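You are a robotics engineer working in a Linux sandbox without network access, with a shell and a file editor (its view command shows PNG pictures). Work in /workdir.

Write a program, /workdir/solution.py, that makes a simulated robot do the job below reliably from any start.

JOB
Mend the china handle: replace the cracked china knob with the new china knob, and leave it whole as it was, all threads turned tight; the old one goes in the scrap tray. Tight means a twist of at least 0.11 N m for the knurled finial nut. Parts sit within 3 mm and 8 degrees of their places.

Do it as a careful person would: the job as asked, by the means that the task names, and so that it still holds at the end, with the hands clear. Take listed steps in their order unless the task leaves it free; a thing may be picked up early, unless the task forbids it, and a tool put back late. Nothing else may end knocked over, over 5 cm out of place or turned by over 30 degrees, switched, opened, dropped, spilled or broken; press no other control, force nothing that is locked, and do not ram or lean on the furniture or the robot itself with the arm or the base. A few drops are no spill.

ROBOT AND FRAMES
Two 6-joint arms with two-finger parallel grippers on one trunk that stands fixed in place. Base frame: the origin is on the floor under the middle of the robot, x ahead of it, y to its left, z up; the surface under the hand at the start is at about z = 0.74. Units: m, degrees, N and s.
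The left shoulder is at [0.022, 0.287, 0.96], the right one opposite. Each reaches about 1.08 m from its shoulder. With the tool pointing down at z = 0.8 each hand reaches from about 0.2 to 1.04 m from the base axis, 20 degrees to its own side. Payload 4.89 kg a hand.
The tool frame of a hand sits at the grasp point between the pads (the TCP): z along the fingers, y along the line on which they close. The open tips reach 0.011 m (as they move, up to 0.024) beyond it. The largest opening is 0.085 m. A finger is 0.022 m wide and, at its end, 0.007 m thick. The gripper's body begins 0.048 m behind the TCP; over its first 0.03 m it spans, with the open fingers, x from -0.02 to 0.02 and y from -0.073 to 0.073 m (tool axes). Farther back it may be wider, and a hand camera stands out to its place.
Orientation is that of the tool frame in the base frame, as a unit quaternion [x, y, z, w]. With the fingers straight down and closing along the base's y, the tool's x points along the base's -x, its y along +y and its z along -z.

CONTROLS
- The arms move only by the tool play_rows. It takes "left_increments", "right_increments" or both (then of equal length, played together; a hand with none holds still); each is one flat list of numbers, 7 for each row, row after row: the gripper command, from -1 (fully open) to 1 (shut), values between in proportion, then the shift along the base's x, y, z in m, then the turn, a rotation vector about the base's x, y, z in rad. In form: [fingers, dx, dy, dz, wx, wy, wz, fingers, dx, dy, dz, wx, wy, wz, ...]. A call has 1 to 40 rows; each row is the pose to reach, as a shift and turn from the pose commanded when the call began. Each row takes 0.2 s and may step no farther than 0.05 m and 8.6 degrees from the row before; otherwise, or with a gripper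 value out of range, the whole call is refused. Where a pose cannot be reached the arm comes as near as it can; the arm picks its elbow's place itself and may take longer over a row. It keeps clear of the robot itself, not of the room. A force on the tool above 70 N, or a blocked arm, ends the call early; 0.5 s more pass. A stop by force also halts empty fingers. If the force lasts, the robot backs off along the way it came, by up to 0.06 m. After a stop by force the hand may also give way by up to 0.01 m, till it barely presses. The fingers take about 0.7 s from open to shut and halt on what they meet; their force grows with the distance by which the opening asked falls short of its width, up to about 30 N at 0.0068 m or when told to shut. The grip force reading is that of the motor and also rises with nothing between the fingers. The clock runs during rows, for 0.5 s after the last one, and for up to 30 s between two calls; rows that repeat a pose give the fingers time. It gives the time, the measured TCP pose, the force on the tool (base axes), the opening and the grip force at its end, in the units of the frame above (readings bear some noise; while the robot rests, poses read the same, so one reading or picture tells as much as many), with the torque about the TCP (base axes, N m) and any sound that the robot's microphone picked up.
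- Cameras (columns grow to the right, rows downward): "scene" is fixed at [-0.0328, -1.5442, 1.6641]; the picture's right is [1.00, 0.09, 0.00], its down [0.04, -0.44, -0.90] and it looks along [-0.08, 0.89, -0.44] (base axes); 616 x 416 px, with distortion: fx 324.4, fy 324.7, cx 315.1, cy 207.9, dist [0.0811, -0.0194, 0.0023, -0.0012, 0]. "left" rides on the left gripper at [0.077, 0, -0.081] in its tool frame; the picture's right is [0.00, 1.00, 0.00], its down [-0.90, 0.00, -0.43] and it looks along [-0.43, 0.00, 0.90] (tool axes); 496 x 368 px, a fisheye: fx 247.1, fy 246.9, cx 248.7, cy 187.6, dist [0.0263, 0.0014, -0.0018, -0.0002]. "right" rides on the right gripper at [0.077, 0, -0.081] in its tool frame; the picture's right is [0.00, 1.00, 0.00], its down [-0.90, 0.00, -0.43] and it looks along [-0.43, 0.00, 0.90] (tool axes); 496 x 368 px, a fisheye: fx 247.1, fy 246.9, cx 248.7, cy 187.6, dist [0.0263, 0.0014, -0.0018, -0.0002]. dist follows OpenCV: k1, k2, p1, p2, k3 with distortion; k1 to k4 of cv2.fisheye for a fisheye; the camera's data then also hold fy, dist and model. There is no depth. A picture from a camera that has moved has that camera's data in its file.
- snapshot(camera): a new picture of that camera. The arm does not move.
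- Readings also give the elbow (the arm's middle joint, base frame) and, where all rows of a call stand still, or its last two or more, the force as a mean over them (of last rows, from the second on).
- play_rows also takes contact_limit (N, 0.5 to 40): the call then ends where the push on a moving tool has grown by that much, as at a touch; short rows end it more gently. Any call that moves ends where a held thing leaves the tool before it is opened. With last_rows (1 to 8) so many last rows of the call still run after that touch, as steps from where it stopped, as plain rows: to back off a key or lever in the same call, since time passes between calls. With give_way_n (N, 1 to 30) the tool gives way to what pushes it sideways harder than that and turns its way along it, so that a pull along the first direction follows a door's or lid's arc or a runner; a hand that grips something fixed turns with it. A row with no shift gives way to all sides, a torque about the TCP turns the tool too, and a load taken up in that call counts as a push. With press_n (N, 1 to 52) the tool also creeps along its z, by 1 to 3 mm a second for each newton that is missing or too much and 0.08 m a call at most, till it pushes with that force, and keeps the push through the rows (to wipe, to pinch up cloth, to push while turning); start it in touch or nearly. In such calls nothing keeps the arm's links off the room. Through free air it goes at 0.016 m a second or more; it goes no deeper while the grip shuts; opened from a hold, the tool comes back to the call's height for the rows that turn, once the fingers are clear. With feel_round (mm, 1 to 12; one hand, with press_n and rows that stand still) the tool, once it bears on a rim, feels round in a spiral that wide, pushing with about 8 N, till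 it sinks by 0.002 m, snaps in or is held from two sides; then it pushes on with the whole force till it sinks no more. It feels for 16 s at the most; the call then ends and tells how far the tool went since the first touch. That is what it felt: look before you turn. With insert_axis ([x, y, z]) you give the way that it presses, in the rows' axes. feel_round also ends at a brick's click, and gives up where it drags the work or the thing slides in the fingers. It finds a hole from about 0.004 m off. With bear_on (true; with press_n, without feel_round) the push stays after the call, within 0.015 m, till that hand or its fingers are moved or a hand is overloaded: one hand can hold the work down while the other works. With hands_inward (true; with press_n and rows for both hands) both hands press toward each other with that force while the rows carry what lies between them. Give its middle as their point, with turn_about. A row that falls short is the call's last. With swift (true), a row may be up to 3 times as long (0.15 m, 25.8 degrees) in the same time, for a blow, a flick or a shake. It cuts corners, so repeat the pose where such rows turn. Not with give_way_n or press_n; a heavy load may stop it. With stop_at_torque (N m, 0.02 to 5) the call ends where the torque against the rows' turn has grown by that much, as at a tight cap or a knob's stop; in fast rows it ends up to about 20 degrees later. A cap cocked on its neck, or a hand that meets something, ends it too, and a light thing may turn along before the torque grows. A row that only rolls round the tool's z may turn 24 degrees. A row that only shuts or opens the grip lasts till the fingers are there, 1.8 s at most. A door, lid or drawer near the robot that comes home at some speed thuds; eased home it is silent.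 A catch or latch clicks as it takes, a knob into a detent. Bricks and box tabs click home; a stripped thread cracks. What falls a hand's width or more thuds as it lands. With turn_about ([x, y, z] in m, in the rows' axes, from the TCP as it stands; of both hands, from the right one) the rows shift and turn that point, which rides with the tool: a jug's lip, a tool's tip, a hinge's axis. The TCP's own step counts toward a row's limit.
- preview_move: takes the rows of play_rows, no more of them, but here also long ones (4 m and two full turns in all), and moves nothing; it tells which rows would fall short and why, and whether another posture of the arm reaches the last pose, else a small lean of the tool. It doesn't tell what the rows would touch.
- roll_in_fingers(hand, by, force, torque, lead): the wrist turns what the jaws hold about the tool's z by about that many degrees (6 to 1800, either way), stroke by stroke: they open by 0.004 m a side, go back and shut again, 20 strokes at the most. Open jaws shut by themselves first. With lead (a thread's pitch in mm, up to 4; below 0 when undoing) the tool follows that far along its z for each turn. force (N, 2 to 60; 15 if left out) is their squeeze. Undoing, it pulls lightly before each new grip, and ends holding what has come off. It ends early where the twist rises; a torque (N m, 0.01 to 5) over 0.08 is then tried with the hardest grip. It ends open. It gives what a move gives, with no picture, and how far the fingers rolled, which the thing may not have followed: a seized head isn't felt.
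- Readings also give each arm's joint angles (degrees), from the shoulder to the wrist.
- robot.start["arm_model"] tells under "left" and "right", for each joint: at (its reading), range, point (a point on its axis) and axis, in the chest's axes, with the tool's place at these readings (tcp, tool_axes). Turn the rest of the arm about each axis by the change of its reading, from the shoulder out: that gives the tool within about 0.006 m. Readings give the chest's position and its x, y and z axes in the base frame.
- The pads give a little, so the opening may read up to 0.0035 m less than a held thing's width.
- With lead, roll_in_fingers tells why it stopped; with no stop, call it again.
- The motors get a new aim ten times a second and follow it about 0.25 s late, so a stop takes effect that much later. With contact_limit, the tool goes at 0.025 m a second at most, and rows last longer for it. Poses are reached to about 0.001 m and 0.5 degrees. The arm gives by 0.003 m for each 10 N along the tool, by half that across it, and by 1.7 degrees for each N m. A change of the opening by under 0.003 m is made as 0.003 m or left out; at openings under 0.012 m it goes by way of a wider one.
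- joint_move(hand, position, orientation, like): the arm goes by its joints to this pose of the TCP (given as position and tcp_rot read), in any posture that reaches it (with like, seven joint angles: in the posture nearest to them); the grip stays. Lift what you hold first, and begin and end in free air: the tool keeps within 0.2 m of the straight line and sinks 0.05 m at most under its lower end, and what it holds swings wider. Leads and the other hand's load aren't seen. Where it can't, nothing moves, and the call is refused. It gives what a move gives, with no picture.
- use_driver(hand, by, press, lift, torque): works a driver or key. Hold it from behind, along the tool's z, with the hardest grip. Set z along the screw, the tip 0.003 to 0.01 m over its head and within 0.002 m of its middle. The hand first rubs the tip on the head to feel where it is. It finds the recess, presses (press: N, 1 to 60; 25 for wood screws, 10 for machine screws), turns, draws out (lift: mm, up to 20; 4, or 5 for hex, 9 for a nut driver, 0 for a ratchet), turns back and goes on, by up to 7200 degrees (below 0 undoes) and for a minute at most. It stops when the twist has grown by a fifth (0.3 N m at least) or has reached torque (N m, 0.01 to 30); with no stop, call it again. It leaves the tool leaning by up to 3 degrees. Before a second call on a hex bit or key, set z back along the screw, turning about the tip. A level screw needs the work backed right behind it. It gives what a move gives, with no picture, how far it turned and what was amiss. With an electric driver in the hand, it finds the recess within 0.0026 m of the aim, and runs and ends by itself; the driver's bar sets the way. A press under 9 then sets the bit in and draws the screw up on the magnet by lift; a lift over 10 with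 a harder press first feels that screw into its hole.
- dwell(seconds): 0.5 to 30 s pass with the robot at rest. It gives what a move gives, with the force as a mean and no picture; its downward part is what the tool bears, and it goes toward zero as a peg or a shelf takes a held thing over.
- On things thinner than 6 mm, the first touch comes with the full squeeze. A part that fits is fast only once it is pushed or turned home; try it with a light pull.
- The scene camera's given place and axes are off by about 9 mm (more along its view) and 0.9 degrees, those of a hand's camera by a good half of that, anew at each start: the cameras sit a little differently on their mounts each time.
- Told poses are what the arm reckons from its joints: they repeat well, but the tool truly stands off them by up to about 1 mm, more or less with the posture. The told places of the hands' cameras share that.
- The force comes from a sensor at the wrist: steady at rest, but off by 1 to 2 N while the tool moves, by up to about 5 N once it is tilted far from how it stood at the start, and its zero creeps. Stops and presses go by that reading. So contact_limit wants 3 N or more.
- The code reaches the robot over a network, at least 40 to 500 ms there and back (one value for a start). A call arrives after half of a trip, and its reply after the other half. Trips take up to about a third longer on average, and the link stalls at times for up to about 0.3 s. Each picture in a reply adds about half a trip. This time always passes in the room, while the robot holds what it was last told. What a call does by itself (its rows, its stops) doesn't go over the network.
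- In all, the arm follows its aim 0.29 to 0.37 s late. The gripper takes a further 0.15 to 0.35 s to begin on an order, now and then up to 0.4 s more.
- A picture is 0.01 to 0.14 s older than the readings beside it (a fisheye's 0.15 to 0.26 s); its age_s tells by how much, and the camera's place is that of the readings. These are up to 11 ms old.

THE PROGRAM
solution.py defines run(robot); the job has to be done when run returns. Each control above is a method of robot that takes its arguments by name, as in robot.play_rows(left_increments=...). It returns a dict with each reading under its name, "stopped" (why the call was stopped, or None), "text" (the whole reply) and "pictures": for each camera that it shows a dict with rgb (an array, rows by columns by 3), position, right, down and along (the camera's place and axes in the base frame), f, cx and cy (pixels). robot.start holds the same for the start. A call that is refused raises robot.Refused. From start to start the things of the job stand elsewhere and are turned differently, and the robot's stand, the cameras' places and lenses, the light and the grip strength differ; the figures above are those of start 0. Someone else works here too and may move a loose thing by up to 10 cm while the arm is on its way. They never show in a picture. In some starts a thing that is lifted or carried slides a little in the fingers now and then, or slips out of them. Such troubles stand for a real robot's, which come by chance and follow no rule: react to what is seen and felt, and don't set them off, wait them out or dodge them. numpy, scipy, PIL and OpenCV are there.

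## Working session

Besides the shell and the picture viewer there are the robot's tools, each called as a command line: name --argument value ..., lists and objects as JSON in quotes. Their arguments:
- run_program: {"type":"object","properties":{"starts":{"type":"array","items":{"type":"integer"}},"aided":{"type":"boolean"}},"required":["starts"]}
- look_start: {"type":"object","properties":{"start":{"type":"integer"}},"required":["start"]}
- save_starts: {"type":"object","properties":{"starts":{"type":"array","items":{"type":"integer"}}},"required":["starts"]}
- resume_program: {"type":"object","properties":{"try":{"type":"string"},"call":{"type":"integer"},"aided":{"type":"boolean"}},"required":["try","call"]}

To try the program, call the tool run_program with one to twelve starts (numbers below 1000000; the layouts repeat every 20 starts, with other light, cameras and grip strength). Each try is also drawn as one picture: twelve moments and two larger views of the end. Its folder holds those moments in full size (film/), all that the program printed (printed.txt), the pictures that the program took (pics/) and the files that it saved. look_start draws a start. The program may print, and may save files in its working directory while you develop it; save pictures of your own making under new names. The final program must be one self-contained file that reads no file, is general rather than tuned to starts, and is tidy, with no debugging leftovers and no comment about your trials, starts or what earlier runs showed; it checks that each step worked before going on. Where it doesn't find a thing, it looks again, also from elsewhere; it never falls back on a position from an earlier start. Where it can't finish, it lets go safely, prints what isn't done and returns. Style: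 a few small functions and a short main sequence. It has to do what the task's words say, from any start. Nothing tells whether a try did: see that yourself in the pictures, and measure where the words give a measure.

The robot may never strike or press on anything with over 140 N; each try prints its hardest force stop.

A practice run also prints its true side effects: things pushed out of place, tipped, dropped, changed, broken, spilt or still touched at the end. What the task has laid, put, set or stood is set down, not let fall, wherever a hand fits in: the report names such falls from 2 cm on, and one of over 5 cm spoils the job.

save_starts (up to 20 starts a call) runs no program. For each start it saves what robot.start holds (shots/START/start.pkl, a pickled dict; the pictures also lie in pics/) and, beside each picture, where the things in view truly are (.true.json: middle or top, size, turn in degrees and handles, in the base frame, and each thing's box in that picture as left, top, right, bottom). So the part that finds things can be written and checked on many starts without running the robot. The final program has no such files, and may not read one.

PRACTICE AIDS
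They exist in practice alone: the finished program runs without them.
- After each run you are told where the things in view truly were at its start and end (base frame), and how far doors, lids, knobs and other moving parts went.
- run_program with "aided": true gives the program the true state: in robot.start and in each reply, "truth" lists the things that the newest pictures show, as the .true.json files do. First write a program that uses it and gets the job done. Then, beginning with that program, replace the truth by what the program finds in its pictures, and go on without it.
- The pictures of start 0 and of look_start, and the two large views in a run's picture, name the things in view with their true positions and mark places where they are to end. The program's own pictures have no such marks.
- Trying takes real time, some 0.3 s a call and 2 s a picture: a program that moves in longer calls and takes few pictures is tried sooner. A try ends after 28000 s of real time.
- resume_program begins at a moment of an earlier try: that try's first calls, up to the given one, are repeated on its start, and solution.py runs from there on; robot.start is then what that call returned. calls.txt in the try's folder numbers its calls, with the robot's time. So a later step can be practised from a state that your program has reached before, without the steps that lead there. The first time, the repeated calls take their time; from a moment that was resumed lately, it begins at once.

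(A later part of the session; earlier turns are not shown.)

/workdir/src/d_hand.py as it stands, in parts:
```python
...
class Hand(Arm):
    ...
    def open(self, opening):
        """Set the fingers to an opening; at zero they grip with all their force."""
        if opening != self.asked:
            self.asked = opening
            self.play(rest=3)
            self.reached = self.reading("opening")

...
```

View /workdir/runs/041_start210/film.png

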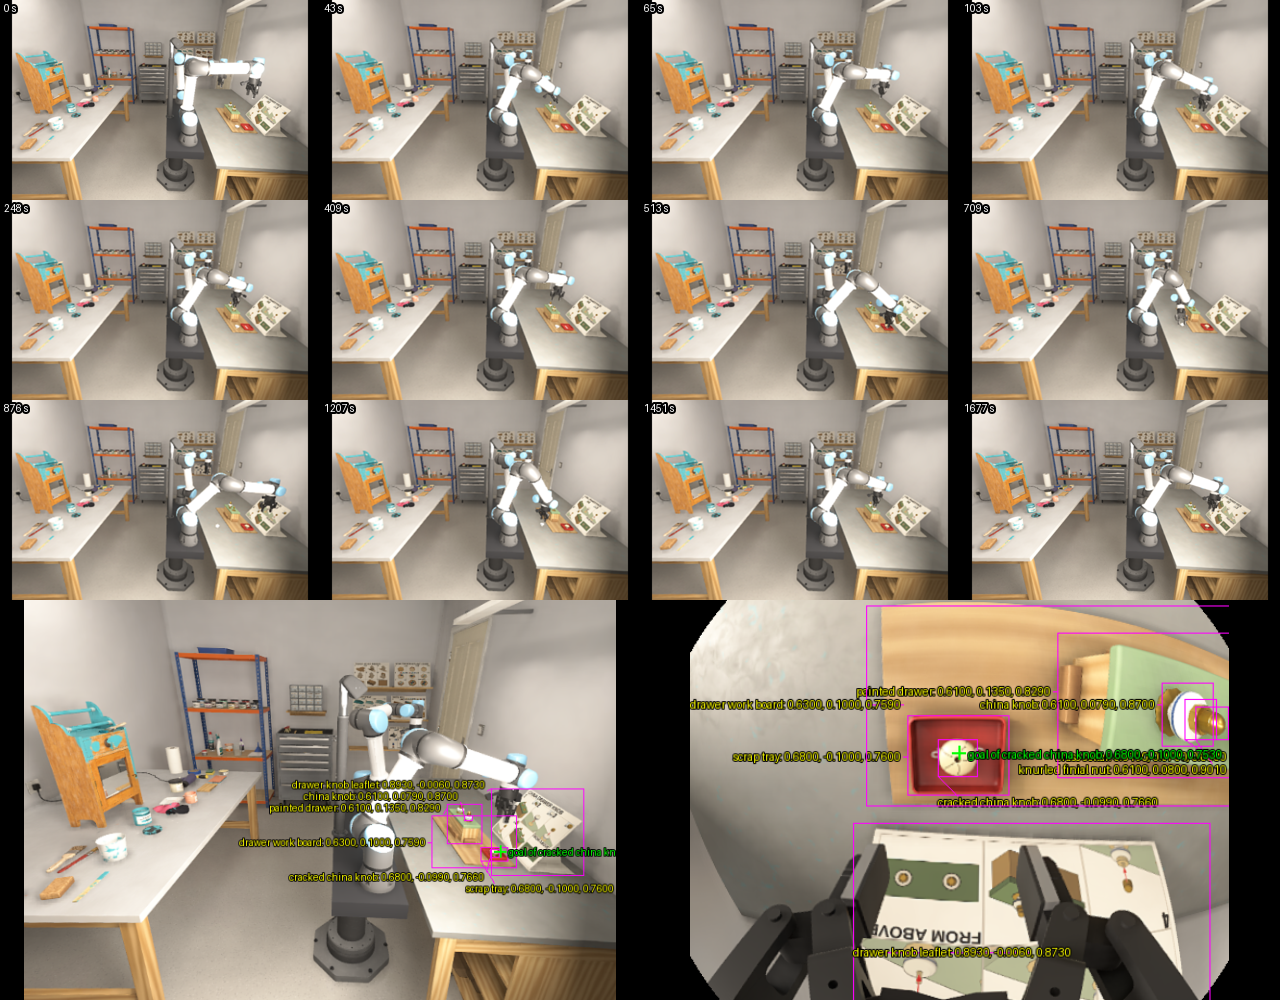

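```bash
cd /workdir && python - <<'EOF'
from PIL import Image
ims=[Image.open('runs/041_start214/pics/%d_right.png'%i) for i in (313,316)]
m=Image.new('RGB',(992,368))
for k,i in enumerate(ims): m.paste(i,(496*k,0))
m.save('dev/m214.png')
EOF
```

```text
(no output)
```

View /workdir/dev/m214.png

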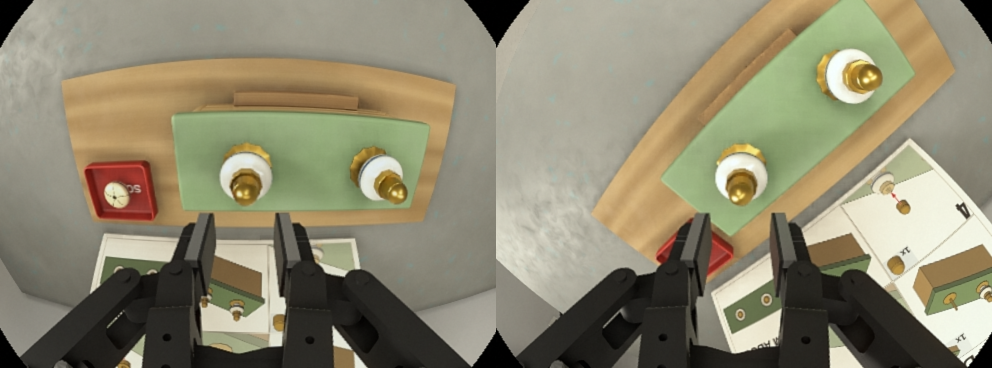

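```bash
cd /workdir && cmp solution.py dev/solution_v2.py && cat src/*.py | cmp - solution.py && echo "solution.py is the tested plain build"; grep -l "done: turn the nut tight" runs/04[01]_*/printed.txt | wc -l; grep -c "not done" runs/04[01]_*/printed.txt | grep -v ":0"; grep -l clings runs/04[01]_*/printed.txt | wc -l; grep -c "left the tool" runs/04[01]_*/printed.txt | grep -v ":0"
```

```text
solution.py is the tested plain build
20
8
runs/040_start201/printed.txt:1
runs/041_start210/printed.txt:2
```

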